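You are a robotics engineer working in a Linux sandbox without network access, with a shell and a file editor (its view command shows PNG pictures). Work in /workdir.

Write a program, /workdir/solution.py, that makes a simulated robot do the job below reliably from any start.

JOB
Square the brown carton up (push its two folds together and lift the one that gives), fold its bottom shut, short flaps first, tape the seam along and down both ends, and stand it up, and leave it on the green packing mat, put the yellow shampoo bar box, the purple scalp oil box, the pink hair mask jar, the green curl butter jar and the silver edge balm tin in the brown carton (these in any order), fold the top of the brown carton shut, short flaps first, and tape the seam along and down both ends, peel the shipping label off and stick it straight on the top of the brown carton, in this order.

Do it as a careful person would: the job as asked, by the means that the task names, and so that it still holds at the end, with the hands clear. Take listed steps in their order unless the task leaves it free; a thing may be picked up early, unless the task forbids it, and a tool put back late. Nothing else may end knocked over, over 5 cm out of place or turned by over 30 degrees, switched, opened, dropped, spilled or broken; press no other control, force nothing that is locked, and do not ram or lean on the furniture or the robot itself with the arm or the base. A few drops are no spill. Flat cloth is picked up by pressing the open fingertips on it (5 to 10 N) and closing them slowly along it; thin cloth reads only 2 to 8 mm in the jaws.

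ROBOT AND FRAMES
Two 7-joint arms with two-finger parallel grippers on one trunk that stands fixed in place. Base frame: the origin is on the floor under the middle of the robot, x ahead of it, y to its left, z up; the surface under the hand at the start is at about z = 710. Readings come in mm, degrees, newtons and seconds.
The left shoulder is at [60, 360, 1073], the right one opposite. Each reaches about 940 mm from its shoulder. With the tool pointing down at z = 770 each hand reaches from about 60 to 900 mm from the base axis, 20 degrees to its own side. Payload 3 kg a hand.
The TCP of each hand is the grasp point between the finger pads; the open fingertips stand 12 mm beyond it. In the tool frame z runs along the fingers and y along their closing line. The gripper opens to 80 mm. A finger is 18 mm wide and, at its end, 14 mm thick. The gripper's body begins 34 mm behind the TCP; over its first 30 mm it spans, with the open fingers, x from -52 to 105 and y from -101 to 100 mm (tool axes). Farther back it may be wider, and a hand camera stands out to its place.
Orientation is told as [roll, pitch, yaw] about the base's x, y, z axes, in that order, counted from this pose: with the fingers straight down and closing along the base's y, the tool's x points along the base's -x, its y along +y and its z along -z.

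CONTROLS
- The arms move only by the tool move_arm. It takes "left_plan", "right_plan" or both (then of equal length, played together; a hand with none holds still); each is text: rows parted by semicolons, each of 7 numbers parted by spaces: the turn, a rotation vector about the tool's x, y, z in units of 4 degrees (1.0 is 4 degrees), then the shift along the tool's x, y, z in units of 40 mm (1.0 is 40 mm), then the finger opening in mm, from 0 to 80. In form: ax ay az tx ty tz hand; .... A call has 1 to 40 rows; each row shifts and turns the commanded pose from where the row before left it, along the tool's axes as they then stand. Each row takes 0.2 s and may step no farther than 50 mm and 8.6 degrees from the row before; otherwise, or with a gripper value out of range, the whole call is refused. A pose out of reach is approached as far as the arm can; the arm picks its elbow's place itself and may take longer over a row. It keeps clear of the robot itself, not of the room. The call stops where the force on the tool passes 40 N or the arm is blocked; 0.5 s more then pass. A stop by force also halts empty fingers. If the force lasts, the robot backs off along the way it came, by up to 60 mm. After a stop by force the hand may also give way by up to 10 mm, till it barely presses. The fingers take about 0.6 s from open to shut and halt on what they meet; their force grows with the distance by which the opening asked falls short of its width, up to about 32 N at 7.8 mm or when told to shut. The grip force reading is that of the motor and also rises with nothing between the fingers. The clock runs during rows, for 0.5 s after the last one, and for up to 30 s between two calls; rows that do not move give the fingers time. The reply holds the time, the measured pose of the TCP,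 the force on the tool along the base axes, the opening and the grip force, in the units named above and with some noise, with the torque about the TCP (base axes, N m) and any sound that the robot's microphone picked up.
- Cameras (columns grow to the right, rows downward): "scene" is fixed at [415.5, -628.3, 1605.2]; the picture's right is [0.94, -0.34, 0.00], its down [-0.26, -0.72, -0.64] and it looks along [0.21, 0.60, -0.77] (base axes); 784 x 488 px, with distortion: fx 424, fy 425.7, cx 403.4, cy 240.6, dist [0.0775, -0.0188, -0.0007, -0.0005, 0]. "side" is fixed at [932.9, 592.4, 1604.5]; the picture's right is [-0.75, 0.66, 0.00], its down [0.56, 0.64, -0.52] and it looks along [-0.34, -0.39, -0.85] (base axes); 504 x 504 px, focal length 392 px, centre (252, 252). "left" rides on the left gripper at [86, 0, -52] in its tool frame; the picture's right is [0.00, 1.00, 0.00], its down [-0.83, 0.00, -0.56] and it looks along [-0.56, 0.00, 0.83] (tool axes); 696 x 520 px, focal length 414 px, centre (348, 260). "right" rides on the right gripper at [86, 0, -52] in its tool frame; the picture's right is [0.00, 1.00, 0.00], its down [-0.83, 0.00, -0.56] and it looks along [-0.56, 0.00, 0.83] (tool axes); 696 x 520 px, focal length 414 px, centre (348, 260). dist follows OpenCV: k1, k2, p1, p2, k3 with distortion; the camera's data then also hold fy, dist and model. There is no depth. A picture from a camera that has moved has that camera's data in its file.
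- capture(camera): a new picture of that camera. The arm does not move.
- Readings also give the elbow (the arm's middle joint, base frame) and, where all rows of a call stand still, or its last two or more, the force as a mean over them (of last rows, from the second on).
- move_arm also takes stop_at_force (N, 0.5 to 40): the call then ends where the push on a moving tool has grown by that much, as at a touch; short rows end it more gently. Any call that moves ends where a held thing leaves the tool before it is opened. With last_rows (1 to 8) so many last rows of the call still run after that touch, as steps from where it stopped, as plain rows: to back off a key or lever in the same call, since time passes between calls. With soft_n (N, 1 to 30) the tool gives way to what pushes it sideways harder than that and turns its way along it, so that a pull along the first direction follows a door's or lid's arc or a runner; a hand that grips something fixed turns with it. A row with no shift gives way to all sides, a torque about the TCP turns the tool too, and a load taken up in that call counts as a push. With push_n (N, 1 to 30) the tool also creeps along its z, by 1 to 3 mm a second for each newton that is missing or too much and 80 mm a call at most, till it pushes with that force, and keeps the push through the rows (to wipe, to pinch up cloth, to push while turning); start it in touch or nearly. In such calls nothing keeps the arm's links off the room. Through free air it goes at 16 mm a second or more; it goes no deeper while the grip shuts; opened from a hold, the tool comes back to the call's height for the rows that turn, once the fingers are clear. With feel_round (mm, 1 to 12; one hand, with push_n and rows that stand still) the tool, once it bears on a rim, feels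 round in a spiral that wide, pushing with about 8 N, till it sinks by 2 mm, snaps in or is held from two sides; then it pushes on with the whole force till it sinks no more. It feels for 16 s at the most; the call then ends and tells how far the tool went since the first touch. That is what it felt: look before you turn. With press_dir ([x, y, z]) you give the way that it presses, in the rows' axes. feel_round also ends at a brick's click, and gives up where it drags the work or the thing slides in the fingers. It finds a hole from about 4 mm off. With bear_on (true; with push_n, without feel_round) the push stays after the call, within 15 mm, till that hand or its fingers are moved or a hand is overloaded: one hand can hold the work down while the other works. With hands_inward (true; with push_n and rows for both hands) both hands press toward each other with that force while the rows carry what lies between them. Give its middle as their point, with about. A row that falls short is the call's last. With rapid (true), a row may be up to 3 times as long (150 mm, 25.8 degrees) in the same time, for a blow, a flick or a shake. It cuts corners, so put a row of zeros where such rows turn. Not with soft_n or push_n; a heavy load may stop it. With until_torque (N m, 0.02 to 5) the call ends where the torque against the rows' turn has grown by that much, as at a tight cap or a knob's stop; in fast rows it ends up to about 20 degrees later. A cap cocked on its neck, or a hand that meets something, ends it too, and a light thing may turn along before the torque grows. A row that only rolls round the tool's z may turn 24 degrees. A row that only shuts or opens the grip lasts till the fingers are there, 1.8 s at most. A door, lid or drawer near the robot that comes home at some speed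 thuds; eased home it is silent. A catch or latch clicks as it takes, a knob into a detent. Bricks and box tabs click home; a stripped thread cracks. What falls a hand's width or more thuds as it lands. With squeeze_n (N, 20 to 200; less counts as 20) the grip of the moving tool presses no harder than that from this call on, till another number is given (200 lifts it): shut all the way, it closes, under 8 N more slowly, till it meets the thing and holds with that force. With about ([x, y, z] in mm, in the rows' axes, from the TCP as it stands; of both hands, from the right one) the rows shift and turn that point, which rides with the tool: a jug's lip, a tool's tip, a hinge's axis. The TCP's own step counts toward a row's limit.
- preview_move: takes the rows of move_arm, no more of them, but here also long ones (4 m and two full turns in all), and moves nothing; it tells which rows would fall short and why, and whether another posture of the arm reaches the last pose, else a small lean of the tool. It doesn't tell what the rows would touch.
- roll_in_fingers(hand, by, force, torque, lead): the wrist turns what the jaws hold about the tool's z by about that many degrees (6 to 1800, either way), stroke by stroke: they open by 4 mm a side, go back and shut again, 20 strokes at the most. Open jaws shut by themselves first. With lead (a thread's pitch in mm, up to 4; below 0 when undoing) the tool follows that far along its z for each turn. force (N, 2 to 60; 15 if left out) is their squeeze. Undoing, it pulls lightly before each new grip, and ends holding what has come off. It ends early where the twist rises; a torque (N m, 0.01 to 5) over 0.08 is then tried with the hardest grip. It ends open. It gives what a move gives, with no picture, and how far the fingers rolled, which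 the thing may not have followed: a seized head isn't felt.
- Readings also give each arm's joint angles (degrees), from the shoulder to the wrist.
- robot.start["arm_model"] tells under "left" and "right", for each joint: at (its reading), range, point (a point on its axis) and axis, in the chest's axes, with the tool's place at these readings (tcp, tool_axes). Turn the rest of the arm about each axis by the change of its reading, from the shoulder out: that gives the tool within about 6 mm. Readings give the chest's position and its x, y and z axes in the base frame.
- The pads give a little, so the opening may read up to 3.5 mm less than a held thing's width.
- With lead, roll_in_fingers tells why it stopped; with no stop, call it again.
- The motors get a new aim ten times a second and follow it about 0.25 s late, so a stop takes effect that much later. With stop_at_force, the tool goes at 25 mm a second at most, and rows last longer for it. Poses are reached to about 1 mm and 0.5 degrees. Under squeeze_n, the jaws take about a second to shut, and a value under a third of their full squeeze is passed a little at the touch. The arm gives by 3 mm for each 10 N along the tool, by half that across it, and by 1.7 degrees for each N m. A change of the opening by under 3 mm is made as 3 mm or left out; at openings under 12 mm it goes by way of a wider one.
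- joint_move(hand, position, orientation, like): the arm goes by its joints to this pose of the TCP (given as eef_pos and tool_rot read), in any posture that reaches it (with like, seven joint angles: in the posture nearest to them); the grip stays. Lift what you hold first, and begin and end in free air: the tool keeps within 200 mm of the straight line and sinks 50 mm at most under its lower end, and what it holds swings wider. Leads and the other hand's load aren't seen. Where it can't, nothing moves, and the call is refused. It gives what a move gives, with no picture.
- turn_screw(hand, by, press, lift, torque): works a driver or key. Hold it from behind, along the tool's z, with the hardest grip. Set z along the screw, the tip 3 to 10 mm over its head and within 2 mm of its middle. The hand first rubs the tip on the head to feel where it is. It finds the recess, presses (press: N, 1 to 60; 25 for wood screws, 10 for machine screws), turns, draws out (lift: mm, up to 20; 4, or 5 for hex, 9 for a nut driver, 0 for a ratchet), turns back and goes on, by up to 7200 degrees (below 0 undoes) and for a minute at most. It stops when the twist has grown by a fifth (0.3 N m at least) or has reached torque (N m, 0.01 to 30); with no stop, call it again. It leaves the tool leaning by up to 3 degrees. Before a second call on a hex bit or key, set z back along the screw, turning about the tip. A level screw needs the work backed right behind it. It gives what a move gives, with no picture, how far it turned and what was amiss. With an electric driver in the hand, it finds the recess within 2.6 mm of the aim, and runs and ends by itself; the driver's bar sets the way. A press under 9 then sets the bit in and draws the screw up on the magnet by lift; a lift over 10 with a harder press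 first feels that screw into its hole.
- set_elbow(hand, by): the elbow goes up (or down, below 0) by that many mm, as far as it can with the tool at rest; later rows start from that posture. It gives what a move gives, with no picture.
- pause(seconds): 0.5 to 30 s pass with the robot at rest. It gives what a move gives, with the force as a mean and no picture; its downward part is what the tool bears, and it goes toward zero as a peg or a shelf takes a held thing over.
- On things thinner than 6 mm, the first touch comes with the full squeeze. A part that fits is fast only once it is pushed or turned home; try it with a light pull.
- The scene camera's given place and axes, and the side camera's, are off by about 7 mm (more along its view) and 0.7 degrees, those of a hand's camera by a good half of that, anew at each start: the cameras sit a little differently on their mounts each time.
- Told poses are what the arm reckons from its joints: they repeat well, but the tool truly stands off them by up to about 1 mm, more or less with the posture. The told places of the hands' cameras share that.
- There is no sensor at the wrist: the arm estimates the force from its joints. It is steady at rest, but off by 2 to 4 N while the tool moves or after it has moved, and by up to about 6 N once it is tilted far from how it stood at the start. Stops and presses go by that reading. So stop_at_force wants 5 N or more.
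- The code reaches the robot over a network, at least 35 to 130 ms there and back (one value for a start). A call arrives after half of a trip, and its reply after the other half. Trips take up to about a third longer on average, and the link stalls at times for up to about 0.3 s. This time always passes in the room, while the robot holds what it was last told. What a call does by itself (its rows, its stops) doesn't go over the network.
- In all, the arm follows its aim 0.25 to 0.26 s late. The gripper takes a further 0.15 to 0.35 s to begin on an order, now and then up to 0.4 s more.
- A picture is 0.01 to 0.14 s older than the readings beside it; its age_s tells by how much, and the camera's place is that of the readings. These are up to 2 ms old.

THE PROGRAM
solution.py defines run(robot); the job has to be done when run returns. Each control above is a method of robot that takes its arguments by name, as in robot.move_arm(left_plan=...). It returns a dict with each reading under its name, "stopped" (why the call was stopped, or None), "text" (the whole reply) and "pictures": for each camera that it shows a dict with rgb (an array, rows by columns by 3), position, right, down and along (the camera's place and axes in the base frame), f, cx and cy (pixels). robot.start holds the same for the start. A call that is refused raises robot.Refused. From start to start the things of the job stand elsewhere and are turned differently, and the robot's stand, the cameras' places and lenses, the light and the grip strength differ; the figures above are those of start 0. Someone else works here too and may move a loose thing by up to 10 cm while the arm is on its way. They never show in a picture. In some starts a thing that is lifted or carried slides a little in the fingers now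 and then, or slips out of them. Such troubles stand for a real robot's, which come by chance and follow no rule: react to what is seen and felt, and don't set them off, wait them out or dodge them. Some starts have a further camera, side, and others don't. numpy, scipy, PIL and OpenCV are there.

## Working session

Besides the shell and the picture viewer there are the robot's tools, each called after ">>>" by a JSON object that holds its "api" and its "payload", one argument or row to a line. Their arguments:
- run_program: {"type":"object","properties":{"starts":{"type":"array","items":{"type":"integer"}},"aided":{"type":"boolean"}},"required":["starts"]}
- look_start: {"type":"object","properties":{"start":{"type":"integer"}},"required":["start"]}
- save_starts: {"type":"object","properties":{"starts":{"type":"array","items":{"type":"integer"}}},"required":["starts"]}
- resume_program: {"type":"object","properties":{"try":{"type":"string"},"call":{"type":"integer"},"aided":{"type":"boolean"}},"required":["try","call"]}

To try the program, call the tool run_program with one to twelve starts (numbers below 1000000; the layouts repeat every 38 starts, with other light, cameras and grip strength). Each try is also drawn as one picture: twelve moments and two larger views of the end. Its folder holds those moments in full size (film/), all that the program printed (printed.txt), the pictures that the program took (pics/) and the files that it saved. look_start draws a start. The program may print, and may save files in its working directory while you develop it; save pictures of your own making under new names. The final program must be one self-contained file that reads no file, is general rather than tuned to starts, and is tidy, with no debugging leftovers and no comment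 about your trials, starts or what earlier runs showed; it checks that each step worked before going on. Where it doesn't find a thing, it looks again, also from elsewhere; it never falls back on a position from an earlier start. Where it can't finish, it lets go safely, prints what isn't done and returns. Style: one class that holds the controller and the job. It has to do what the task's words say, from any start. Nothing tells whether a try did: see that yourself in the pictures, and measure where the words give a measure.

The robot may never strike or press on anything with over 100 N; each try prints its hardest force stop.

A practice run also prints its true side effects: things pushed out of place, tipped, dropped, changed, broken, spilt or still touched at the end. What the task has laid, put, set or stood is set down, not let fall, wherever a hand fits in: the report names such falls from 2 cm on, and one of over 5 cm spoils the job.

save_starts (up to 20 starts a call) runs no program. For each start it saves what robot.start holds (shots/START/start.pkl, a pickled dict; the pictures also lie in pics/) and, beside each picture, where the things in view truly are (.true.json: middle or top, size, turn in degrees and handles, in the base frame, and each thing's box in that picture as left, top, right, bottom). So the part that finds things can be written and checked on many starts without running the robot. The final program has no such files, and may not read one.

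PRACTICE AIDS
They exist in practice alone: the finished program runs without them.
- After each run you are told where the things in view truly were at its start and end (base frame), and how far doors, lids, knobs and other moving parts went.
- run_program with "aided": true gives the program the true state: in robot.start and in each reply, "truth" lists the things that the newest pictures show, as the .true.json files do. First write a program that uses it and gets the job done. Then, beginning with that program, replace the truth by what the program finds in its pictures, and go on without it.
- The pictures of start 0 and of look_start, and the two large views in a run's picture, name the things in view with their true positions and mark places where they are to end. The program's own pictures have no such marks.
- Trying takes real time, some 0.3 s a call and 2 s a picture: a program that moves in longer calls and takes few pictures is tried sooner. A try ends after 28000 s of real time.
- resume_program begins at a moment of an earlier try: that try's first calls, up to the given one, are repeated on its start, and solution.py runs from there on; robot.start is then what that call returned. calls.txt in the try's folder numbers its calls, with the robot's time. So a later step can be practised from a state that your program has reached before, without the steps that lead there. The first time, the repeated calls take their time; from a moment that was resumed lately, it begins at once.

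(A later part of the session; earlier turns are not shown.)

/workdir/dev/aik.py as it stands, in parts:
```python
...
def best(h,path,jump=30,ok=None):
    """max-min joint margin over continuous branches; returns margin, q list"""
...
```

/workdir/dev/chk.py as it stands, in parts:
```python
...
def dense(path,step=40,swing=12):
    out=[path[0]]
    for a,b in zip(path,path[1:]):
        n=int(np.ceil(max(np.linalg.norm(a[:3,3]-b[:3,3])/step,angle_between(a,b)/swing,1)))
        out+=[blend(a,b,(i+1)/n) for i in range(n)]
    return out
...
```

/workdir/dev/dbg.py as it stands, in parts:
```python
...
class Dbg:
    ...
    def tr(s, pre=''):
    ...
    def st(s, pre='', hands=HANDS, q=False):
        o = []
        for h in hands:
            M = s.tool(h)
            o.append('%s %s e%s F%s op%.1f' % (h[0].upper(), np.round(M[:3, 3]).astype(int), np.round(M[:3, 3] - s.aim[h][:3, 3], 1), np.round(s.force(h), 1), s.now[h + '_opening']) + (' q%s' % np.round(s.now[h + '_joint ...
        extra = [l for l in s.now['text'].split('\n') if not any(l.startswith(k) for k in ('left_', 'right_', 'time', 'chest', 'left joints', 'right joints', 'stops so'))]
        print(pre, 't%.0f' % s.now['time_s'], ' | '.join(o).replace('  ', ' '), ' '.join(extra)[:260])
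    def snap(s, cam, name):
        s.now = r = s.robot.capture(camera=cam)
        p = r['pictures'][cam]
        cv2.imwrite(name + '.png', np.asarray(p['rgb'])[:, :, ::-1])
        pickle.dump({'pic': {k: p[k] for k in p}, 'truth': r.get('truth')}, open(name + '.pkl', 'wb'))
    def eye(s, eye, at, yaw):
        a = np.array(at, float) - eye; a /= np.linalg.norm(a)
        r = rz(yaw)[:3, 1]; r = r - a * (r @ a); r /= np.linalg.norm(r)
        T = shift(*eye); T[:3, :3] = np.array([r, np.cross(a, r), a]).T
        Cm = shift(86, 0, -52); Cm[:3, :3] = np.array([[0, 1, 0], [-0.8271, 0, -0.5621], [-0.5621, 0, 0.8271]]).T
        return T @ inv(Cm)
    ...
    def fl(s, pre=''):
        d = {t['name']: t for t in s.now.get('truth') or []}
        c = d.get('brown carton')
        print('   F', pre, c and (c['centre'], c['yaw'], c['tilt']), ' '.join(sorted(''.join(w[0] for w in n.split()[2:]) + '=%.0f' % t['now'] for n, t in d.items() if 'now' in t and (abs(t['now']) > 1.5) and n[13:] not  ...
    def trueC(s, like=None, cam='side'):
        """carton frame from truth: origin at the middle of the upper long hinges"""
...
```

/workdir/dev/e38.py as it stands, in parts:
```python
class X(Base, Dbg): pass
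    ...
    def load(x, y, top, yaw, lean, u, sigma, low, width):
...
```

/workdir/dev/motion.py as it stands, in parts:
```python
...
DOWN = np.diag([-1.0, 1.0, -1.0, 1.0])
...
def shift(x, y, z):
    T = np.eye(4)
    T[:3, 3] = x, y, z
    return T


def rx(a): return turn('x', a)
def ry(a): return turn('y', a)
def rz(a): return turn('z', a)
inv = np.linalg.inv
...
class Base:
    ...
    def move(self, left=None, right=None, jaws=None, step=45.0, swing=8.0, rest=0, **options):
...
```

```bash
cd /workdir && for f in e33 e35 e36 e38 e39; do echo "#### $f"; cat dev/$f.py; done; cat dev/aik.py dev/chk.py dev/ortho.py
```

```text
#### e33
class X(Base, Dbg): pass
def touch(point, normal, R):
    corner = min((R[:3, :3] @ [x, 0, 12] for x in (-9, 9)), key=lambda c: c @ normal)
    return shift(*(np.asarray(point, float) - corner)) @ R
def run(robot):
    b = X(robot)
    b.jaws = {'left': 80, 'right': 44}
    K = shift(626, 58.5, 712) @ rz(1)
    def T(a): return shift(0, 77, 0) @ rx(-a) @ shift(0, -77, 0)
    def L(tilt): return rx(-tilt) @ rz(-90) @ DOWN
    def R(tilt): return rx(tilt) @ rz(90) @ DOWN
    def on(a, p, n, Rm): return K @ touch((T(a) @ np.r_[p, 1])[:3], T(a)[:3, :3] @ n, Rm)
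    def block(a, gap=0): return on(a, [0, 78.5 + gap, 100], [0, 1, 0], L(62))
    def push(a, gap=0, s=162): return on(a, [0, -78.5 - gap, s], [0, -1, 0], R(45))
    def catch(a, gap=0): return on(a, [0, -60, 179.5 + gap], [0, 0, 1], L(30 + max(a - 45, 0) * 0.3))
    def rep(n):
        b.st(n); c = b.thing('brown carton'); print('      ', c and (c['centre'], c['yaw'], c['tilt']))
    up = shift(0, 0, 130)
    b.move(shift(600, 260, 1000) @ L(20), shift(600, -150, 1000) @ R(20), jaws={'left': 80, 'right': 80}); b.st('up', q=True)
    b.move([up @ block(0, 40), block(0, 15), block(0, 1.5)], [up @ push(0, 40), push(0, 15), push(0, 1.5)], step=25); b.st('at', q=True)
    b.snap('side', 's0')
    for a in (5, 10, 15, 20):
        b.move(block(a, 1.5), push(a), step=6); rep('a%d' % a)
    b.move([block(20, 70), shift(0, 0, 130) @ block(20, 70), catch(42, 50), catch(42)], step=25); rep('catch'); b.snap('side', 's1')
    for a in (26, 32, 36, 40):
        b.move(right=push(a), step=6); rep('a%d' % a)
    b.move(right=push(40, 60), step=15); rep('off')
    for a in (50, 58, 64, 68):
        b.move(catch(a), step=6); rep('a%d' % a)
    b.snap('side', 's2')
    g = shift(0, -76.75, 14) @ ry(20) @ rx(180) @ DOWN
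    grip = K @ T(68) @ shift(0, -76.75, 14) @ rx(-12) @ shift(0, 76.75, -14) @ g
    b.move(right=[shift(0, -90, 120) @ grip, grip @ shift(0, 0, -70)], step=25); b.st('before', q=True); b.snap('right', 'r0')
    b.move(right=grip, step=15); rep('in')
    b.move(jaws={'right': 0}, rest=3); rep('shut'); b.snap('side', 's3')
    b.move([catch(68, 40), shift(0, 120, 80) @ catch(68, 40), shift(500, 400, 1020) @ L(0)]); rep('left off')
    mid = (b.aim['right'] @ inv(g) @ shift(0, 0, 114))[:3, 3]
    end = np.array([640, 42, 712 + 65 + 12])
    for t in np.linspace(0, 1, 7)[1:]:
        c = shift(*(mid * (1 - t) + end * t + [0, 0, 55 * np.sin(np.pi * t)])) @ rz(90 * t) @ rx(-80 - 100 * t) @ shift(0, 0, -114)
        b.move(right=c @ g, step=20, swing=5); rep('t%.1f' % t)
    b.st('over', q=True)
    b.move(right=shift(0, 0, -25) @ b.aim['right'], step=4, stop_at_force=5); rep('down')
    b.move(jaws={'right': 40}, rest=2); b.move(right=shift(0, 0, 100) @ b.aim['right']); b.snap('side', 's4'); b.fl(); b.tr()
#### e35
class X(Base, Dbg): pass
def run(robot):
    b = X(robot)
    b.jaws = {'left': 80, 'right': 40}
    C = shift(645, 40.5, 813) @ rz(-1)
    def splay(side, a, gap=0, r=55):
        n = np.array([0, -cosd(a), sind(a)])
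        p = np.array([0, 105 + r * sind(a), r * cosd(a)]) + gap * n
        return C @ rz(0 if side > 0 else 180) @ touch(p, n, rx(-max(a - 90, 0) / 3) @ rz(-90) @ DOWN)
    b.move(*[shift(0, 0, 100) @ splay(s, 0, 15) for s in (1, -1)], jaws={'left': 80, 'right': 80}); b.st('over', q=True)
    b.move(*[splay(s, 0, 10) for s in (1, -1)], step=25)
    def arc(angles, **k):
        ok = b.move([splay(1, a, **k) for a in angles], [splay(-1, a, **k) for a in angles], step=12); b.st('a%d' % angles[-1]); b.fl()
        return ok and max(np.linalg.norm(b.force(h)) for h in HANDS) < 14
    b.snap('scene', 'c0')
    for angles in ([0, 15, 30], [45, 60], [75, 90], [100], [110], [120], [130], [140]):
        if not arc(angles): break
    b.now = robot.pause(seconds=4); b.snap('scene', 'c1')
    arc(list(range(angles[-1] - 15, 30, -15)))
    b.move(*[shift(0, 30 * s, 150) @ b.aim[h] for s, h in zip((1, -1), HANDS)]); b.snap('side', 's1'); b.fl()
    b.now = robot.pause(seconds=10); b.fl()
#### e36
class X(Base, Dbg): pass
def run(robot):
    b = X(robot)
    b.jaws = {'left': 80, 'right': 80}
    C = shift(646.5, 42.5, 817) @ rz(86)
    def pinch(C, z=62, far=0, near=0):
        return [C @ rz(y) @ shift(-55, 76.75, 0) @ rx(-a) @ shift(0, 0, z) @ DOWN for y, a in ((180, far), (0, near))]
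    b.move(*pinch(C, 130), jaws={'left': 40, 'right': 40})
    b.move(*pinch(C), step=25); b.move(jaws={'left': 0, 'right': 0}); b.st('pinched'); b.fl()
    C = shift(640, 45, 817) @ rz(90)
    b.move(*pinch(C), step=10)
    for f, n in ((12, 15), (25, 35)):
        b.move(*pinch(C, 62, f, n), step=10, swing=4); b.st('roll', q=True); b.fl()
    b.now = robot.pause(seconds=3)
    b.move(*pinch(C, 62, 9, 15), step=10, swing=4)
    b.move(jaws={'left': 40, 'right': 40}); b.move(*pinch(C, 130, 9, 15)); b.move(shift(550, 300, 1000) @ DOWN, shift(520, -330, 1000) @ DOWN)
    F = b.trueC(90) @ rz(-90); F[2, 3] = 0; b.fl()
    def show():
        b.now = robot.capture(camera='side')
        print([(t['name'].split()[0], np.round((inv(F) @ np.r_[t['centre'], 1])[:3]).tolist(), t['tilt']) for t in b.now['truth'] if t['name'].split()[0] in ('pink', 'green', 'yellow', 'purple', 'silver') and 'mat' not in t['name'] and t['centre'][1] < 170]); b.fl()
    def load(x, y, top, R, v, u, yaw, sigma, low, width):
        T = shift(x, y, top) @ R
        b.move([shift(0, 0, 230) @ T, shift(0, 0, 40) @ T], jaws={'left': 80}); b.move(T, step=20)
        b.move(jaws={'left': 0}); b.move(shift(-60 * (x > 800), 0, 230) @ T, rest=1); b.st('held', ['left'], q=True)
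        P = lambda z, u=u: F @ shift(v, u, z) @ rx(sigma) @ rz(yaw) @ DOWN
        b.move([shift(600, 280, 980) @ rz(yaw * 0.7) @ DOWN, P(970), P(860)]); b.st('over', ['left'], q=True)
        b.move(P(800), step=12); b.st('800', ['left']); b.fl()
        b.move(P(low), step=5, stop_at_force=6); b.st('low', ['left']); b.fl()
        b.move(jaws={'left': width + 8}, rest=1); b.move([P(830), P(970), shift(600, 280, 980) @ rz(yaw * 0.6) @ DOWN], step=25); show()
    load(920, 211, 736, rz(-10) @ ry(-28) @ DOWN, 22, 10, 0, 8, 755, 50)
    load(582, 354, 752, DOWN, 22, -58, 0, -12, 755, 52)
    load(687 - 16 * cosd(-23), 489 - 16 * sind(-23), 740, rz(-23) @ DOWN, -22, -10, -180, -8, 755, 50)
    load(403, 332, 752, rz(-90) @ DOWN, -22, 58, -180, 12, 755, 52)
    load(729, 384, 744, rz(-65) @ DOWN, 20, 8, 0, 5, 770, 34)
    b.move(b.eye([560, 45, 1000], [640, 45, 730], 0)); b.snap('left', 'l0')
#### e38
class X(Base, Dbg): pass
def run(robot):
    b = X(robot)
    b.jaws = {'left': 40, 'right': 40}
    def show():
        b.now = robot.capture(camera='side')
        F = b.trueC(90, None) @ rz(-90); F[2, 3] = 0
        print([(t['name'].split()[0], np.round((inv(F) @ np.r_[t['centre'], 1])[:3]).tolist(), t['tilt']) for t in b.now['truth'] if t['name'].split()[0] in ('pink', 'green', 'yellow', 'purple', 'silver') and 'mat' not in t['name'] and t['centre'][1] < 170]); b.fl()
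        return F
    def load(x, y, top, yaw, lean, u, sigma, low, width):
        T = shift(x, y, top) @ rz(yaw) @ ry(lean) @ DOWN
        b.move([shift(600, 330, 980) @ rz(yaw / 2) @ DOWN, shift(-60 * (x > 800), 0, 200) @ T], jaws={'left': 80}); b.fl('way')
        b.move(shift(0, 0, 40) @ T); b.move(T, step=20); b.fl('at')
        b.move(jaws={'left': 0}); b.move(shift(-60 * (x > 800), 0, 230) @ T, rest=1); b.st('held', ['left'], q=True)
        b.move(shift(600, 300, 980) @ rz(yaw / 2) @ DOWN); F = show()
        P = lambda z, v=7: F @ shift(v, u, z) @ rx(sigma) @ ry(13) @ DOWN
        b.move([P(970), P(860)])
        b.move(P(low + 35), step=15); b.st('+35', ['left']); b.fl()
        b.move(P(low), step=5, stop_at_force=6); b.st('low', ['left']); b.fl()
        b.move(jaws={'left': width + 8}, rest=1); b.move([P(830), P(970)], step=25)
    load(920, 211, 738, -190, 30, -58, -15, 762, 50)
    load(687, 489, 740, -23, 13, 58, 15, 762, 50)
    load(582, 354, 752, 0, 13, -3, -3, 762, 52)
    load(729, 384, 744, -65, 13, -56, -10, 775, 34)
    load(403, 332, 752, 0, 13, 56, 8, 785, 52)
    b.move(b.eye([560, 45, 1000], [640, 45, 730], 0)); b.snap('left', 'l0'); b.move(shift(600, 300, 980) @ DOWN); show()
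#### e39
class X(Base, Dbg): pass
def run(robot):
    b = X(robot)
    b.jaws = {'left': 60, 'right': 40}
    C = shift(644, 21.3, 817) @ rz(82)
    def face(S, side, half, a, r, tilt, gap=0, x=0):
        n = np.array([0, cosd(a), sind(a)])
        p = np.array([x, half - r * sind(a), r * cosd(a)]) + (3.5 + gap) * n
        return S @ rz(0 if side > 0 else 180) @ touch(p, n, rx(-tilt) @ rz(-90) @ DOWN)
    S = C @ rz(-90) @ shift(0, 0, -4)
    lift = lambda s, a, **k: face(S, s, 105, a, 60, np.interp(a, [-60, 20], [45, 25]), **k)
    out = lambda s, T, y, z: S @ shift(0, s * y, z) @ inv(S) @ T
    b.move(*[out(s, lift(s, -92, gap=4), 45, 170) for s in (1, -1)], jaws={'left': 80, 'right': 80}); b.st('above', q=True)
    b.move(*[[out(s, lift(s, -92, gap=4), 45, 0), lift(s, -92, gap=4)] for s in (1, -1)], step=25); b.st('under', q=True); b.snap('side', 's0'); b.fl()
    for angles in ([-80, -65], [-50], [-35], [-15], [0], [15, 30]):
        b.move(*[[lift(s, a) for a in angles] for s in (1, -1)], step=10); b.st('a%d' % angles[-1]); b.fl()
    b.now = robot.pause(seconds=3)
    b.move(*[[lift(s, 10), lift(s, -10), lift(s, -20, gap=10), out(s, lift(s, -20, gap=10), 20, 90)] for s in (1, -1)], step=20); b.st('off'); b.fl()
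    C = b.trueC(90); S = C @ rz(-90) @ shift(0, 0, -4); b.fl()
    def spush(side, a, r=42, gap=0):
        u = 105 - r * sind(a) + (3.5 + gap) * cosd(a); z = r * cosd(a) + (3.5 + gap) * sind(a)
        corner = 54 if a < 85 else 42
        return S @ shift(0, side * u, z) @ rx(-side * 5) @ shift(0, side * corner, 12) @ DOWN
    b.move(*[shift(0, 0, 100) @ spush(s, -15, gap=15) for s in (1, -1)]); b.move(*[spush(s, -15, gap=15) for s in (1, -1)], step=25)
    def sarc(angles, **k):
        b.move([spush(1, a, **k) for a in angles], [spush(-1, a, **k) for a in angles], step=12); b.st('a%d' % angles[-1]); b.fl()
    sarc([0, 15, 30]); sarc([50, 70, 84, 90]); sarc([100]); sarc([108]); b.now = robot.pause(seconds=4); sarc([100, 84, 70, 50, 30])
    b.move(*[shift(0, 0, 110) @ b.aim[h] for h in HANDS], jaws={'left': 56, 'right': 56})
    C = b.trueC(90)
    def pinch(C, z=62): return C @ shift(55, -80, z) @ rz(180) @ DOWN, C @ shift(-55, 80, z) @ DOWN
    b.move(*pinch(C, 130))
    b.move(*pinch(C), step=25); b.move(jaws={'left': 0, 'right': 0}); b.st('pinched'); b.fl()
    path = [blend(C, shift(628, 42, 817) @ rz(179.9), t) for t in np.linspace(0, 1, 13)[1:]]
    b.move([pinch(c)[0] for c in path], [pinch(c)[1] for c in path]); b.st('turned'); b.fl()
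    b.move(jaws={'left': 50, 'right': 50}); b.move(*pinch(path[-1], 130)); C = b.trueC(180); b.fl(); S = C @ rz(180)
    push = lambda s, a, gap=0: face(S, s, 75, a, 62 - a / 8, 25, gap, -35)
    def hold(z): return S @ shift(0, 33, z) @ rx(-12) @ shift(0, 0, 12) @ rz(-90) @ DOWN
    b.move(hold(110), shift(0, 0, 70) @ push(-1, -15, gap=15), jaws={'left': 80, 'right': 80}); b.st('above')
    b.move(hold(50), push(-1, -15, gap=15)); b.move(hold(-13), step=12); b.st('shorts'); b.fl()
    def arc(side, angles, **k):
        h = HANDS[side < 0]
        ok = b.move(**{h: [push(side, a, **k) for a in angles]}, step=12); b.st('a%d' % angles[-1]); b.fl()
        assert ok or not b.now['stopped']
    arc(-1, [-10, 0, 10]); arc(-1, [20, 30]); arc(-1, [45, 60]); arc(-1, [75, 85]); arc(-1, [92, 98]); b.snap('side', 's1')
    b.move([hold(30), hold(110), shift(0, 0, 70) @ push(1, -15, gap=15), push(1, -15, gap=15)]); b.st('left out'); b.fl()
    arc(1, [-10, 0, 10, 20, 30]); arc(1, [45, 60]); arc(1, [75, 85]); arc(1, [92, 98]); b.snap('side', 's2')
    b.now = robot.pause(seconds=4); b.st('held'); b.fl()
    b.move(*[[push(s, a) for a in (90, 75, 60, 45)] + [shift(0, 0, 60) @ push(s, 40)] for s in (1, -1)], step=15); b.snap('side', 's3'); b.fl(); b.trueC(180, None)
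    print([(t['name'].split()[0], t['centre'], t['tilt']) for t in b.now['truth'] if t['name'].split()[0] in ('pink', 'green', 'yellow', 'purple', 'silver')])
import numpy as np
LO={'left':np.array([-164,-99,-164,6,-164,-33,-209.]),'right':np.array([-164,-99,-164,6,-164,-33,-119.])}
HI={'left':np.array([164,99,164,174,164,179,119.]),'right':np.array([164,99,164,174,164,179,209.])}
SH={'left':np.array([60,360,1073.2]),'right':np.array([60,-360,1073.2])}
def dot(a,b): return (a*b).sum(-1)
def ang(a,b,n): return np.degrees(np.arctan2(dot(np.cross(a,b),n),dot(a,b)))
def aik(h,T,step=3,lo7=None):
    q7=np.arange(LO[h][6],HI[h][6],step); c,s=np.cos(np.radians(q7))[:,None],np.sin(np.radians(q7))[:,None]
    x,y,z=T[:3,0],T[:3,1],T[:3,2]
    e=-c*x-s*y; a6=-s*x+c*y
    W=T[:3,3]-207*z-88*e; d=SH[h]-W; L=np.linalg.norm(d,axis=1); d=d/L[:,None]
    A,B=326.6,392.8
    with np.errstate(invalid='ignore'):
        gam=np.arccos((B*B+L*L-A*A)/(2*B*L))+np.arctan2(82.5,384)
        q4=np.pi-np.arccos((A*A+B*B-L*L)/(2*A*B))+np.arctan2(82.5,384)+np.arctan2(82.5,316)
        p,r=-d@z,-dot(d,e); base=np.arctan2(r,p); off=np.arccos(np.cos(gam)/np.hypot(p,r))
    out=[]
    for sg in (1,-1):
        q6=(base+sg*off+np.pi/2)%(2*np.pi)-np.pi/2
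        f=np.cos(q6)[:,None]*z+np.sin(q6)[:,None]*e
        a4=np.cross(f,d); a4/=np.linalg.norm(a4,axis=1)[:,None]
        q5=ang(a4,a6,-f)
        u=np.cos(q4)[:,None]*f-np.sin(q4)[:,None]*np.cross(a4,f)
        for s2 in (1,-1):
            q2=s2*np.arccos(u[:,2]); q1=-np.arctan2(s2*u[:,1],s2*u[:,0])
            a2=np.c_[np.sin(q1),np.cos(q1),0*q1]
            out.append(np.c_[np.degrees(q1),np.degrees(q2),ang(a2,a4,-u),np.degrees(q4),q5,np.degrees(q6),q7])
    Q=np.vstack(out); Q=Q[~np.isnan(Q).any(1)]
    lo=LO[h].copy(); lo[3]=27
    m=np.minimum(Q-lo,HI[h]-Q).min(1)
    return Q[m>0],m[m>0]
def best(h,path,jump=30,ok=None):
    """max-min joint margin over continuous branches; returns margin, q list"""
    prev=None; hist=[]
    for T in path:
        Q,m=aik(h,T)
        k=(np.abs(Q[:,0])<100)&(np.abs(Q[:,2])<110) if len(Q) else np.zeros(0,bool)
        if ok is not None and len(Q): k&=ok(Q)
        Q,m=Q[k],m[k]
        if not len(Q): return -1-len(hist),None
        if prev is None: sc=m; arg=None
        else:
            D=np.abs(Q[:,None]-prev[0][None]); D[:,:,[0,2]]*=0.6; D=D.max(2)
            S=np.where(D<jump,np.minimum(prev[1][None],m[:,None])-D*1e-3+1e-3*(prev[1][None]+m[:,None]),-99)
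            arg=S.argmax(1); sc=S.max(1)
            if sc.max()<-5: return -1-len(hist),None
        prev=(Q,sc); hist.append((Q,arg))
    i=prev[1].argmax(); val=prev[1][i]; qs=[]
    for Q,arg in hist[::-1]:
        qs.append(Q[i]); i=arg[i] if arg is not None else 0
    return val,np.array(qs[::-1])
def rd(h,q): return q*np.array([-1,1,-1,1,-1,1,-1]) if h=='right' else q
import sys; sys.path.insert(0,'/workdir/dev')
from motion import *; from kin import ARM
np.set_printoptions(suppress=True, linewidth=160)
Q0={'left':np.array([-4.1,-23.8,3,151.8,1.5,51.9,-2.3]),'right':np.array([4.1,-23.8,-3,151.8,-1.5,51.9,2.3])}
def hand_spheres(op):
    S=[]
    for s in (-1,1):
        for z,r,o in ((5,8,7),(-8,9,8),(-22,11,12)): S.append((0,s*(op/2+o),z,r))
    for y in np.linspace(-81,81,7):
        for z in (-54,-74,-94): S.append((0,y,z,22))
    S+=[(-38,0,-63,17),(93,0,-66,21),(62,0,-82,10),(40,0,-95,10),(0,0,-130,46),(0,0,-160,46)]
    return np.array(S,float)
def world(T,S): return np.c_[S[:,:3]@T[:3,:3].T+T[:3,3],S[:,3]]
def arm_spheres(h,q):
    T,P,A=ARM[h].fk(q)
    w=T[:3,3]-207*T[:3,2]
    pts=[(w,50),(w-35*T[:3,2],48),(P[5],58),((P[5]+w)/2,52)]
    for t in np.linspace(0,1,7)[1:]: pts.append((P[5]*(1-t)+P[3]*t,62))
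    return np.array([np.r_[p,r] for p,r in pts])
def ss(A,B): return (np.linalg.norm(A[:,None,:3]-B[None,:,:3],axis=2)-A[:,None,3]-B[None,:,3]).min()
def sbox(S,T,half):
    d=np.abs((S[:,:3]-T[:3,3])@T[:3,:3])-half
    return (np.linalg.norm(np.maximum(d,0),axis=1)+np.minimum(d.max(1),0)-S[:,3]).min()
GUN=np.array([(x,-17,0,17) for x in range(-140,-20,20)]+[(35+28*cosd(a),9+28*sind(a),0,31) for a in range(0,360,45)]+[(x,y,z,14) for x,y in ((142,-52),(125,-32),(105,-35)) for z in (-16,0,16)],float)
def dense(path,step=40,swing=12):
    out=[path[0]]
    for a,b in zip(path,path[1:]):
        n=int(np.ceil(max(np.linalg.norm(a[:3,3]-b[:3,3])/step,angle_between(a,b)/swing,1)))
        out+=[blend(a,b,(i+1)/n) for i in range(n)]
    return out
def follow(h,path,q=None):
    q=Q0[h] if q is None else q
    qs=[];worst=0
    for i,T in enumerate(path):
        q,e,a=ARM[h].ik(T,q,it=60 if i==0 else 22)
        worst=max(worst,e+3*a); qs.append(q)
    return np.array(qs),worst
def viahome(h,path):
    T0=ARM[h].fk(Q0[h])[0]
    pre=dense([T0,path[0]],80,20)
    qs,_=follow(h,pre)
    return follow(h,path,qs[-1])
if __name__=='__main__':
    T,P,A=ARM['left'].fk(Q0['left']); print(np.round(P),np.round(A,2),np.round(T))
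import pickle, numpy as np, cv2, json
def load(f):
    if f.endswith('.pkl'): return pickle.load(open(f,'rb'))['pic']
    p=json.load(open(f[:-4]+'.json')); p['rgb']=cv2.imread(f)[:,:,::-1].copy(); return p
def proj(p,P):
    d=np.asarray(P,float)-p['position']
    z=d@np.asarray(p['along']); x=d@np.asarray(p['right'])/z; y=d@np.asarray(p['down'])/z
    if 'dist' in p:
        k1,k2,p1,p2,k3=p['dist']; r2=x*x+y*y; k=1+k1*r2+k2*r2**2+k3*r2**3
        x,y=x*k+2*p1*x*y+p2*(r2+2*x*x), y*k+p1*(r2+2*y*y)+2*p2*x*y
    return np.stack([p['cx']+p['f']*x,p['cy']+p.get('fy',p['f'])*y],-1)
def ortho(p,o,U,V,ur,vr,s,grid=20):
    u=np.arange(ur[0],ur[1],1/s); v=np.arange(vr[1],vr[0],-1/s)
    uu,vv=np.meshgrid(u,v)
    P=np.asarray(o,float)+uu[...,None]*np.asarray(U,float)+vv[...,None]*np.asarray(V,float)
    q=(proj(p,P)-0.5).astype(np.float32)
    im=cv2.remap(np.asarray(p['rgb'])[:,:,::-1].copy(),q[...,0],q[...,1],cv2.INTER_CUBIC)
    im=np.clip(255*(im/255.)**0.7,0,255).astype(np.uint8)
    if grid:
        ov=im.copy()
        for a in range(int(np.ceil(ur[0]/grid))*grid,int(ur[1]),grid):
            c=int(round((a-ur[0])*s)); cv2.line(ov,(c,0),(c,im.shape[0]),(255,255,0),1); 
        for a in range(int(np.ceil(vr[0]/grid))*grid,int(vr[1]),grid):
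            r=int(round((vr[1]-a)*s)); cv2.line(ov,(0,r),(im.shape[1],r),(255,255,0),1)
        im=cv2.addWeighted(im,0.7,ov,0.3,0)
        for a in range(int(np.ceil(ur[0]/grid))*grid,int(ur[1]),grid):
            cv2.putText(im,str(a),(int((a-ur[0])*s)+2,12),0,0.38,(255,255,255),1)
        for a in range(int(np.ceil(vr[0]/grid))*grid,int(vr[1]),grid):
            cv2.putText(im,str(a),(2,int((vr[1]-a)*s)-2),0,0.38,(255,255,255),1)
    return im
```

```bash
cd /workdir && python3 -c "
import json
for t in json.load(open('shots/0/pics/000_scene.true.json')) if isinstance(json.load(open('shots/0/pics/000_scene.true.json')),list) else json.load(open('shots/0/pics/000_scene.true.json'))['things']:
    print({k:v for k,v in t.items() if k!='box'})
" | cut -c1-330; ls runs/003_start0 shots/0/pics
```

```text
{'name': 'brown carton', 'centre': [675.0, 123.0, 714.0], 'size': [210.0, 101.0, 4.0], 'yaw': -85.0, 'tilt': 0, 'foot_top_z': [712.0, 715.0]}
{'name': 'green packing mat', 'top': [660.0, 55.0, 712.0], 'size': [400.0, 290.0], 'yaw': -90.0}
{'name': 'yellow shampoo bar box', 'centre': [687.0, 489.0, 725.0], 'size': [68.0, 50.0, 30.0], 'yaw': -23.0, 'tilt': 0, 'foot_top_z': [710.0, 740.0]}
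{'name': 'brown carton inside', 'top': [631.0, 119.0, 790.0], 'size': [198.0, 138.0], 'yaw': -85.0}
{'name': 'purple scalp oil box', 'centre': [729.0, 384.0, 727.0], 'size': [90.0, 34.0, 34.0], 'yaw': -65.0, 'tilt': 0, 'foot_top_z': [710.0, 744.0]}
{'name': 'pink hair mask jar', 'centre': [592.0, 341.0, 731.0], 'size': [52.0, 52.0, 42.0], 'yaw': 34.0, 'tilt': 0, 'foot_top_z': [710.0, 752.0]}
{'name': 'green curl butter jar', 'centre': [403.0, 332.0, 731.0], 'size': [52.0, 52.0, 42.0], 'yaw': 111.0, 'tilt': 0, 'foot_top_z': [710.0, 752.0]}
{'name': 'silver edge balm tin', 'centre': [920.0, 211.0, 724.0], 'size': [50.0, 50.0, 28.0], 'yaw': 70.0, 'tilt': 0, 'foot_top_z': [710.0, 738.0]}
{'name': 'shipping label', 'centre': [706.0, -417.0, 785.0], 'size': [76.0, 114.0, 0.0], 'yaw': -95.0, 'tilt': 0, 'foot_top_z': [784.0, 786.0]}
{'name': 'brown carton back bottom flap', 'centre': [600.0, -34.0, 723.0], 'handles': [[574.0, -71.0, 723.0]], 'moves': 'turns', 'axis': [0.09, -1.0, 0.0], 'pivot': [638.0, -31.0, 723.0], 'now': 0.0, 'shut_open': [90.0, 0.0]}
{'name': 'brown carton right bottom flap', 'centre': [607.0, -64.0, 716.0], 'handles': [[575.0, -43.0, 716.0]], 'moves': 'turns', 'axis': [-0.09, 1.0, -0.03], 'pivot': [645.0, -60.0, 716.0], 'now': -0.0, 'shut_open': [90.0, 0.0]}
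{'name': 'brown carton back wall', 'centre': [689.0, -26.0, 723.0], 'moves': 'turns', 'axis': [-1.0, -0.09, 0.0], 'pivot': [698.0, -130.0, 721.0], 'now': 178.0, 'shut_open': [90.0, 0.0]}
{'name': 'brown carton front bottom flap', 'centre': [586.0, 115.0, 714.0], 'handles': [[554.0, 146.0, 714.0]], 'moves': 'turns', 'axis': [-0.09, 1.0, 0.0], 'pivot': [624.0, 119.0, 714.0], 'now': 0.0, 'shut_open': [90.0, 0.0]}
{'name': 'brown carton right wall', 'centre': [692.0, -56.0, 716.0], 'moves': 'turns', 'axis': [-1.0, -0.09, 0.0], 'pivot': [685.0, 19.0, 715.0], 'now': 2.0, 'shut_open': [90.0, 0.0]}
{'name': 'brown carton left bottom flap', 'centre': [588.0, 146.0, 720.0], 'handles': [[560.0, 119.0, 721.0]], 'moves': 'turns', 'axis': [0.09, -1.0, 0.03], 'pivot': [626.0, 149.0, 720.0], 'now': 0.0, 'shut_open': [90.0, 0.0]}
{'name': 'red tape gun', 'centre': [620.0, -250.0, 739.0], 'size': [307.0, 125.0, 58.0], 'yaw': 0.0, 'tilt': 0, 'foot_top_z': [710.0, 768.0], 'handles': [[526.0, -267.0, 739.0]]}
runs/003_start0:
calls.txt
carton.pkl
carton.png
carton2.pkl
carton2.png
film
film.png
gun_side.pkl
gun_side.png
gun_tip.pkl
gun_tip.png
gun_top.pkl
gun_top.png
label.pkl
label.png
label2.pkl
label2.png
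leaf.pkl
leaf.png
leaf1.pkl
leaf1.png
leaf2.pkl
leaf2.png
pics
printed.txt
solution.py

shots/0/pics:
000_left.json
000_left.png
000_left.true.json
000_right.json
000_right.png
000_right.true.json
000_scene.json
000_scene.png
000_scene.true.json
000_side.json
000_side.png
000_side.true.json
```

View /workdir/start0/pics/000_scene.png

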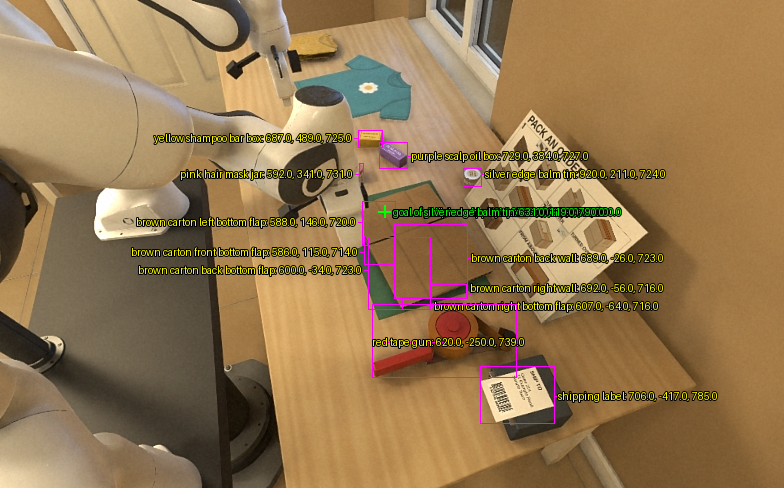

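```bash
cd /workdir && python3 dev/mont.py v/m.png 2 1.0 1 runs/003_start0/label.png runs/003_start0/label2.png runs/003_start0/leaf1.png runs/003_start0/leaf2.png; cat dev/mont.py
```

```text
import sys
from PIL import Image, ImageDraw
# usage: mont.py out cols scale rot files...
out,cols,scale,rot=sys.argv[1],int(sys.argv[2]),float(sys.argv[3]),int(sys.argv[4])
ims=[]
for f in sys.argv[5:]:
    im=Image.open(f).convert('RGB')
    if rot: im=im.rotate(rot,expand=True)
    im=im.resize((int(im.width*scale),int(im.height*scale)),Image.LANCZOS)
    ImageDraw.Draw(im).text((4,4),f.split('/')[-1],fill=(0,255,255))
    ims.append(im)
w=max(i.width for i in ims);h=max(i.height for i in ims)
W=Image.new('RGB',(w*cols,h*((len(ims)+cols-1)//cols)))
for i,im in enumerate(ims): W.paste(im,((i%cols)*w,(i//cols)*h))
W.save(out)
```

View /workdir/v/m.png

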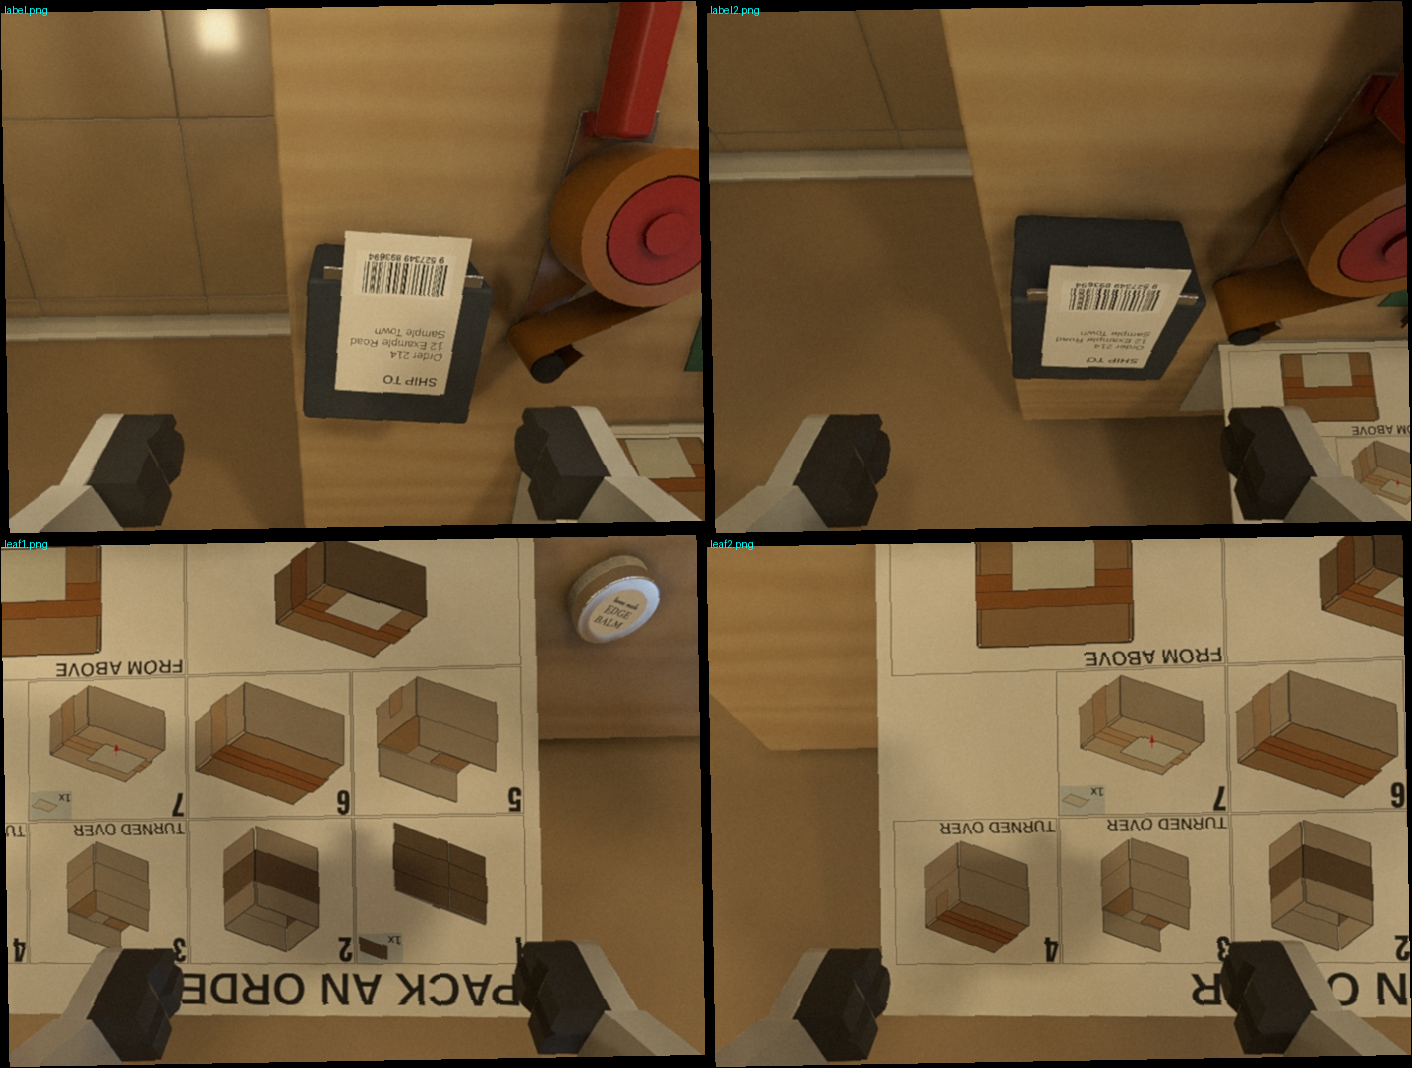

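```bash
cd /workdir && cat > dev/e40.py <<'EOF'
class X(Base, Dbg): pass
def run(robot):
    b = X(robot)
    b.jaws = {'left': 80, 'right': 80}
    G = shift(620, -250, 739)
    grip = shift(-42, -17, 0) @ DOWN
    roller = shift(142, -52, 0)
    C = b.trueC(180)
    UP = np.eye(4); UP[:3, :3] = np.array([[0, 0, -1], [-1, 0, 0], [0, 1, 0]]).T
    def gun(u, z, lean=0): return C @ shift(u, 0, z) @ UP @ rz(lean) @ inv(roller) @ grip
    def roof(z, tilt=25): return C @ shift(89, 0, z) @ ry(tilt) @ shift(-9, 0, 12) @ rz(180) @ DOWN
    def hold(z): return C @ rz(180) @ shift(35, 20, z) @ rx(-25) @ shift(0, -9, 12) @ rz(-90) @ DOWN
    b.move(roof(110), G @ shift(0, 0, 230) @ grip, jaws={'right': 44, 'left': 36})
    b.move(roof(70), G @ shift(0, 0, 100) @ grip)
    b.move(roof(60), G @ grip)
    b.move(jaws={'right': 0}, rest=4); b.st('shut', ['right'])
    b.move(roof(-7), step=12); b.st('roof', ['left']); b.fl()
    b.move(right=G @ shift(0, 0, 200) @ grip, step=25)
    b.move(right=shift(0, -220, 0) @ gun(-150, -20), step=25); b.st('up', q=True)
    b.move(right=gun(-150, -55), step=25); b.st('near', q=True); b.snap('side', 's0'); b.tr()
    def go(*way, step=8):
        b.move(right=[gun(*w) for w in way], step=step, swing=3, rest=2); b.st(str(way[-1]), ['right']); print('    M', b.now['right_moment'], b.now['left_force'])
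        assert b.now['right_opening'] < 26
    go((-126, -60)); go((-110, -60), step=4); go((-110, 13)); go((-96, 13), (-90, 11), (-50, 10), (0, 9.5)); b.fl()
    b.move([roof(40), shift(0, 100, 60) @ roof(40)], step=20); b.fl()
    go((30, 9.5, 10), (60, 9.5, 22), (90, 9.5, 35)); b.fl()
    b.move([shift(0, 120, 0) @ hold(70), hold(40)], jaws={'left': 80}); b.move(hold(-6), step=10); b.st('hold'); b.snap('side', 's1')
    go((104, 9.5, 42), (114, 8, 46), (121, 2, 50), (122, -10, 52)); go((116, -12, 52), (113, -14, 52), (113, -50, 52)); b.fl(); b.snap('side', 's2')
    go((113, -50, 47)); go((113, -50, 42)); go((114, -50, 37)); go((130, -50, 37), (170, -40, 37)); b.fl()
    b.move([hold(60), shift(560, 300, 1020) @ rz(-90) @ DOWN], [gun(170, 40, 37), shift(0, -200, 0) @ gun(170, 40, 37)], step=25)
    b.move(None, G @ shift(-40, 0, 190) @ grip, step=25); b.move(None, G @ shift(0, 0, 20) @ grip, step=25); b.snap('side', 's3'); b.tr()
    b.move(None, G @ shift(0, 0, -4) @ grip, step=5, stop_at_force=5); b.st('down', ['right'])
    b.move(jaws={'right': 44}); b.move(None, G @ shift(0, 0, 230) @ grip)
    b.snap('scene', 'c0'); b.tr(); b.trueC(180, None)
    print([t for t in b.now['truth'] if 'tape' in t['name'] or 'label' in t['name']])
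EOF
cat dev/motion.py dev/dbg.py dev/e40.py > solution.py
cat > /tmp/l.py <<'EOF'
import sys; sys.path.insert(0,'/workdir/dev')
from motion import *; import aik, json, glob
from chk import dense
def things(s):
    d={}
    for f in glob.glob(f'/workdir/shots/{s}/pics/*.true.json'):
        j=json.load(open(f)); j=j if isinstance(j,list) else j['things']
        for t in j: d.setdefault(t['name'],t)
    return d
for s in range(38):
    d=things(s); L=d.get('shipping label'); M=d.get('green packing mat')
    if not L or not M: print(s,'-'); continue
    F=shift(*L['centre'])@rz(L['yaw']+90); o=[]
    for t in (35,45,55):
      for y in (90,-90):
        g=shift(-43,0,0)@ry(-(90-t))@rz(y)@shift(0,0,12)@DOWN
        C=shift(M['top'][0]-33,M['top'][1],830)
        o.append(int(aik.best('right',dense([shift(-40,0,0)@F@g,F@g,shift(0,0,120)@F@g,shift(0,0,80)@C@g,C@g],60,20))[0]))
    print(s,L['centre'],L['yaw'],M['top'],o)
EOF
python3 /tmp/l.py
```

```text
0 [706.0, -417.0, 785.0] -95.0 [660.0, 55.0, 712.0] [-1, -1, 16, 16, 36, 19]
1 [651.0, -298.0, 785.0] -99.0 [760.0, 155.0, 712.0] [11, 11, 20, 20, 36, 22]
2 [611.0, -358.0, 785.0] -96.0 [610.0, 105.0, 712.0] [-1, -1, 10, 10, 27, 27]
3 [552.0, -367.0, 785.0] -92.0 [610.0, 105.0, 712.0] [-1, -1, -4, -4, 19, 19]
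4 [511.0, -519.0, 785.0] -91.0 [610.0, -45.0, 712.0] [-7, -14, -7, 6, -6, 11]
5 [718.0, -403.0, 785.0] -78.0 [660.0, 55.0, 712.0] [7, 12, 23, 17, 40, 14]
6 [503.0, -446.0, 785.0] -79.0 [610.0, 5.0, 712.0] [-7, -14, -7, 7, 7, 7]
7 [662.0, -341.0, 785.0] -97.0 [710.0, 105.0, 712.0] [2, 2, 15, 15, 33, 31]
8 [507.0, -291.0, 785.0] -91.0 [610.0, 155.0, 712.0] [0, 0, 6, 5, 15, 15]
9 [618.0, -364.0, 785.0] -90.0 [660.0, 105.0, 712.0] [-1, -1, 8, 8, 27, 26]
10 [662.0, -464.0, 785.0] -92.0 [610.0, 5.0, 712.0] [-8, -8, 15, 14, 33, 25]
11 [641.0, -317.0, 785.0] -88.0 [710.0, 155.0, 712.0] [-1, -1, 11, 11, 29, 29]
12 [594.0, -446.0, 785.0] -98.0 [610.0, 5.0, 712.0] [-1, -1, 6, 6, 25, 25]
13 [590.0, -347.0, 785.0] -78.0 [610.0, 105.0, 712.0] [-6, -14, 8, 8, 26, 22]
14 [658.0, -404.0, 785.0] -74.0 [660.0, 55.0, 712.0] [4, 2, 22, 13, 36, 17]
15 [634.0, -396.0, 785.0] -90.0 [610.0, 55.0, 712.0] [-1, -1, 11, 11, 29, 27]
16 [526.0, -409.0, 785.0] -63.0 [660.0, 55.0, 712.0] [-7, -15, -6, 4, 18, 11]
17 [501.0, -436.0, 785.0] -104.0 [610.0, 5.0, 712.0] [-1, -1, -1, -1, 5, 5]
18 [735.0, -401.0, 785.0] -105.0 [660.0, 55.0, 712.0] [8, 8, 23, 23, 42, 22]
19 [624.0, -432.0, 785.0] -89.0 [610.0, 5.0, 712.0] [-5, -7, 12, 12, 29, 25]
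20 [561.0, -364.0, 785.0] -90.0 [710.0, 105.0, 712.0] [-1, -1, 3, 3, 21, 20]
21 [622.0, -507.0, 785.0] -92.0 [610.0, -45.0, 712.0] [-8, -8, 7, 7, 32, 25]
22 [545.0, -449.0, 785.0] -74.0 [610.0, 5.0, 712.0] [-7, -14, -6, 7, 20, 15]
23 [574.0, -307.0, 785.0] -99.0 [660.0, 155.0, 712.0] [9, 9, 16, 16, 26, 26]
24 [565.0, -456.0, 785.0] -78.0 [610.0, 5.0, 712.0] [-7, -14, -7, 7, 24, 17]
25 [607.0, -440.0, 785.0] -94.0 [610.0, 5.0, 712.0] [-1, -1, 8, 8, 27, 25]
26 [575.0, -348.0, 785.0] -87.0 [660.0, 105.0, 712.0] [-1, -1, 5, 4, 22, 22]
27 [592.0, -295.0, 785.0] -95.0 [660.0, 155.0, 712.0] [5, 5, 14, 14, 28, 28]
28 [479.0, -404.0, 785.0] -94.0 [660.0, 55.0, 712.0] [-1, -1, -1, -1, -4, -4]
29 [612.0, -440.0, 785.0] -91.0 [660.0, 5.0, 712.0] [-1, -1, 11, 11, 28, 25]
30 [465.0, -497.0, 785.0] -76.0 [610.0, -45.0, 712.0] [-8, -14, -8, 6, -6, 11]
31 [692.0, -395.0, 785.0] -106.0 [660.0, 55.0, 712.0] [8, 8, 21, 21, 38, 31]
32 [669.0, -474.0, 785.0] -89.0 [610.0, 5.0, 712.0] [-9, -9, 18, 15, 35, 20]
33 [491.0, -393.0, 785.0] -111.0 [610.0, 55.0, 712.0] [7, 7, 10, 10, 14, 14]
34 [476.0, -404.0, 785.0] -78.0 [610.0, 55.0, 712.0] [-6, -15, -7, -14, -14, -14]
35 [693.0, -454.0, 785.0] -85.0 [610.0, 5.0, 712.0] [3, 3, 20, 16, 38, 17]
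36 [635.0, -351.0, 785.0] -81.0 [610.0, 105.0, 712.0] [-1, -1, 12, 11, 30, 26]
37 [671.0, -444.0, 785.0] -93.0 [660.0, 5.0, 712.0] [-1, -1, 14, 14, 33, 25]
```

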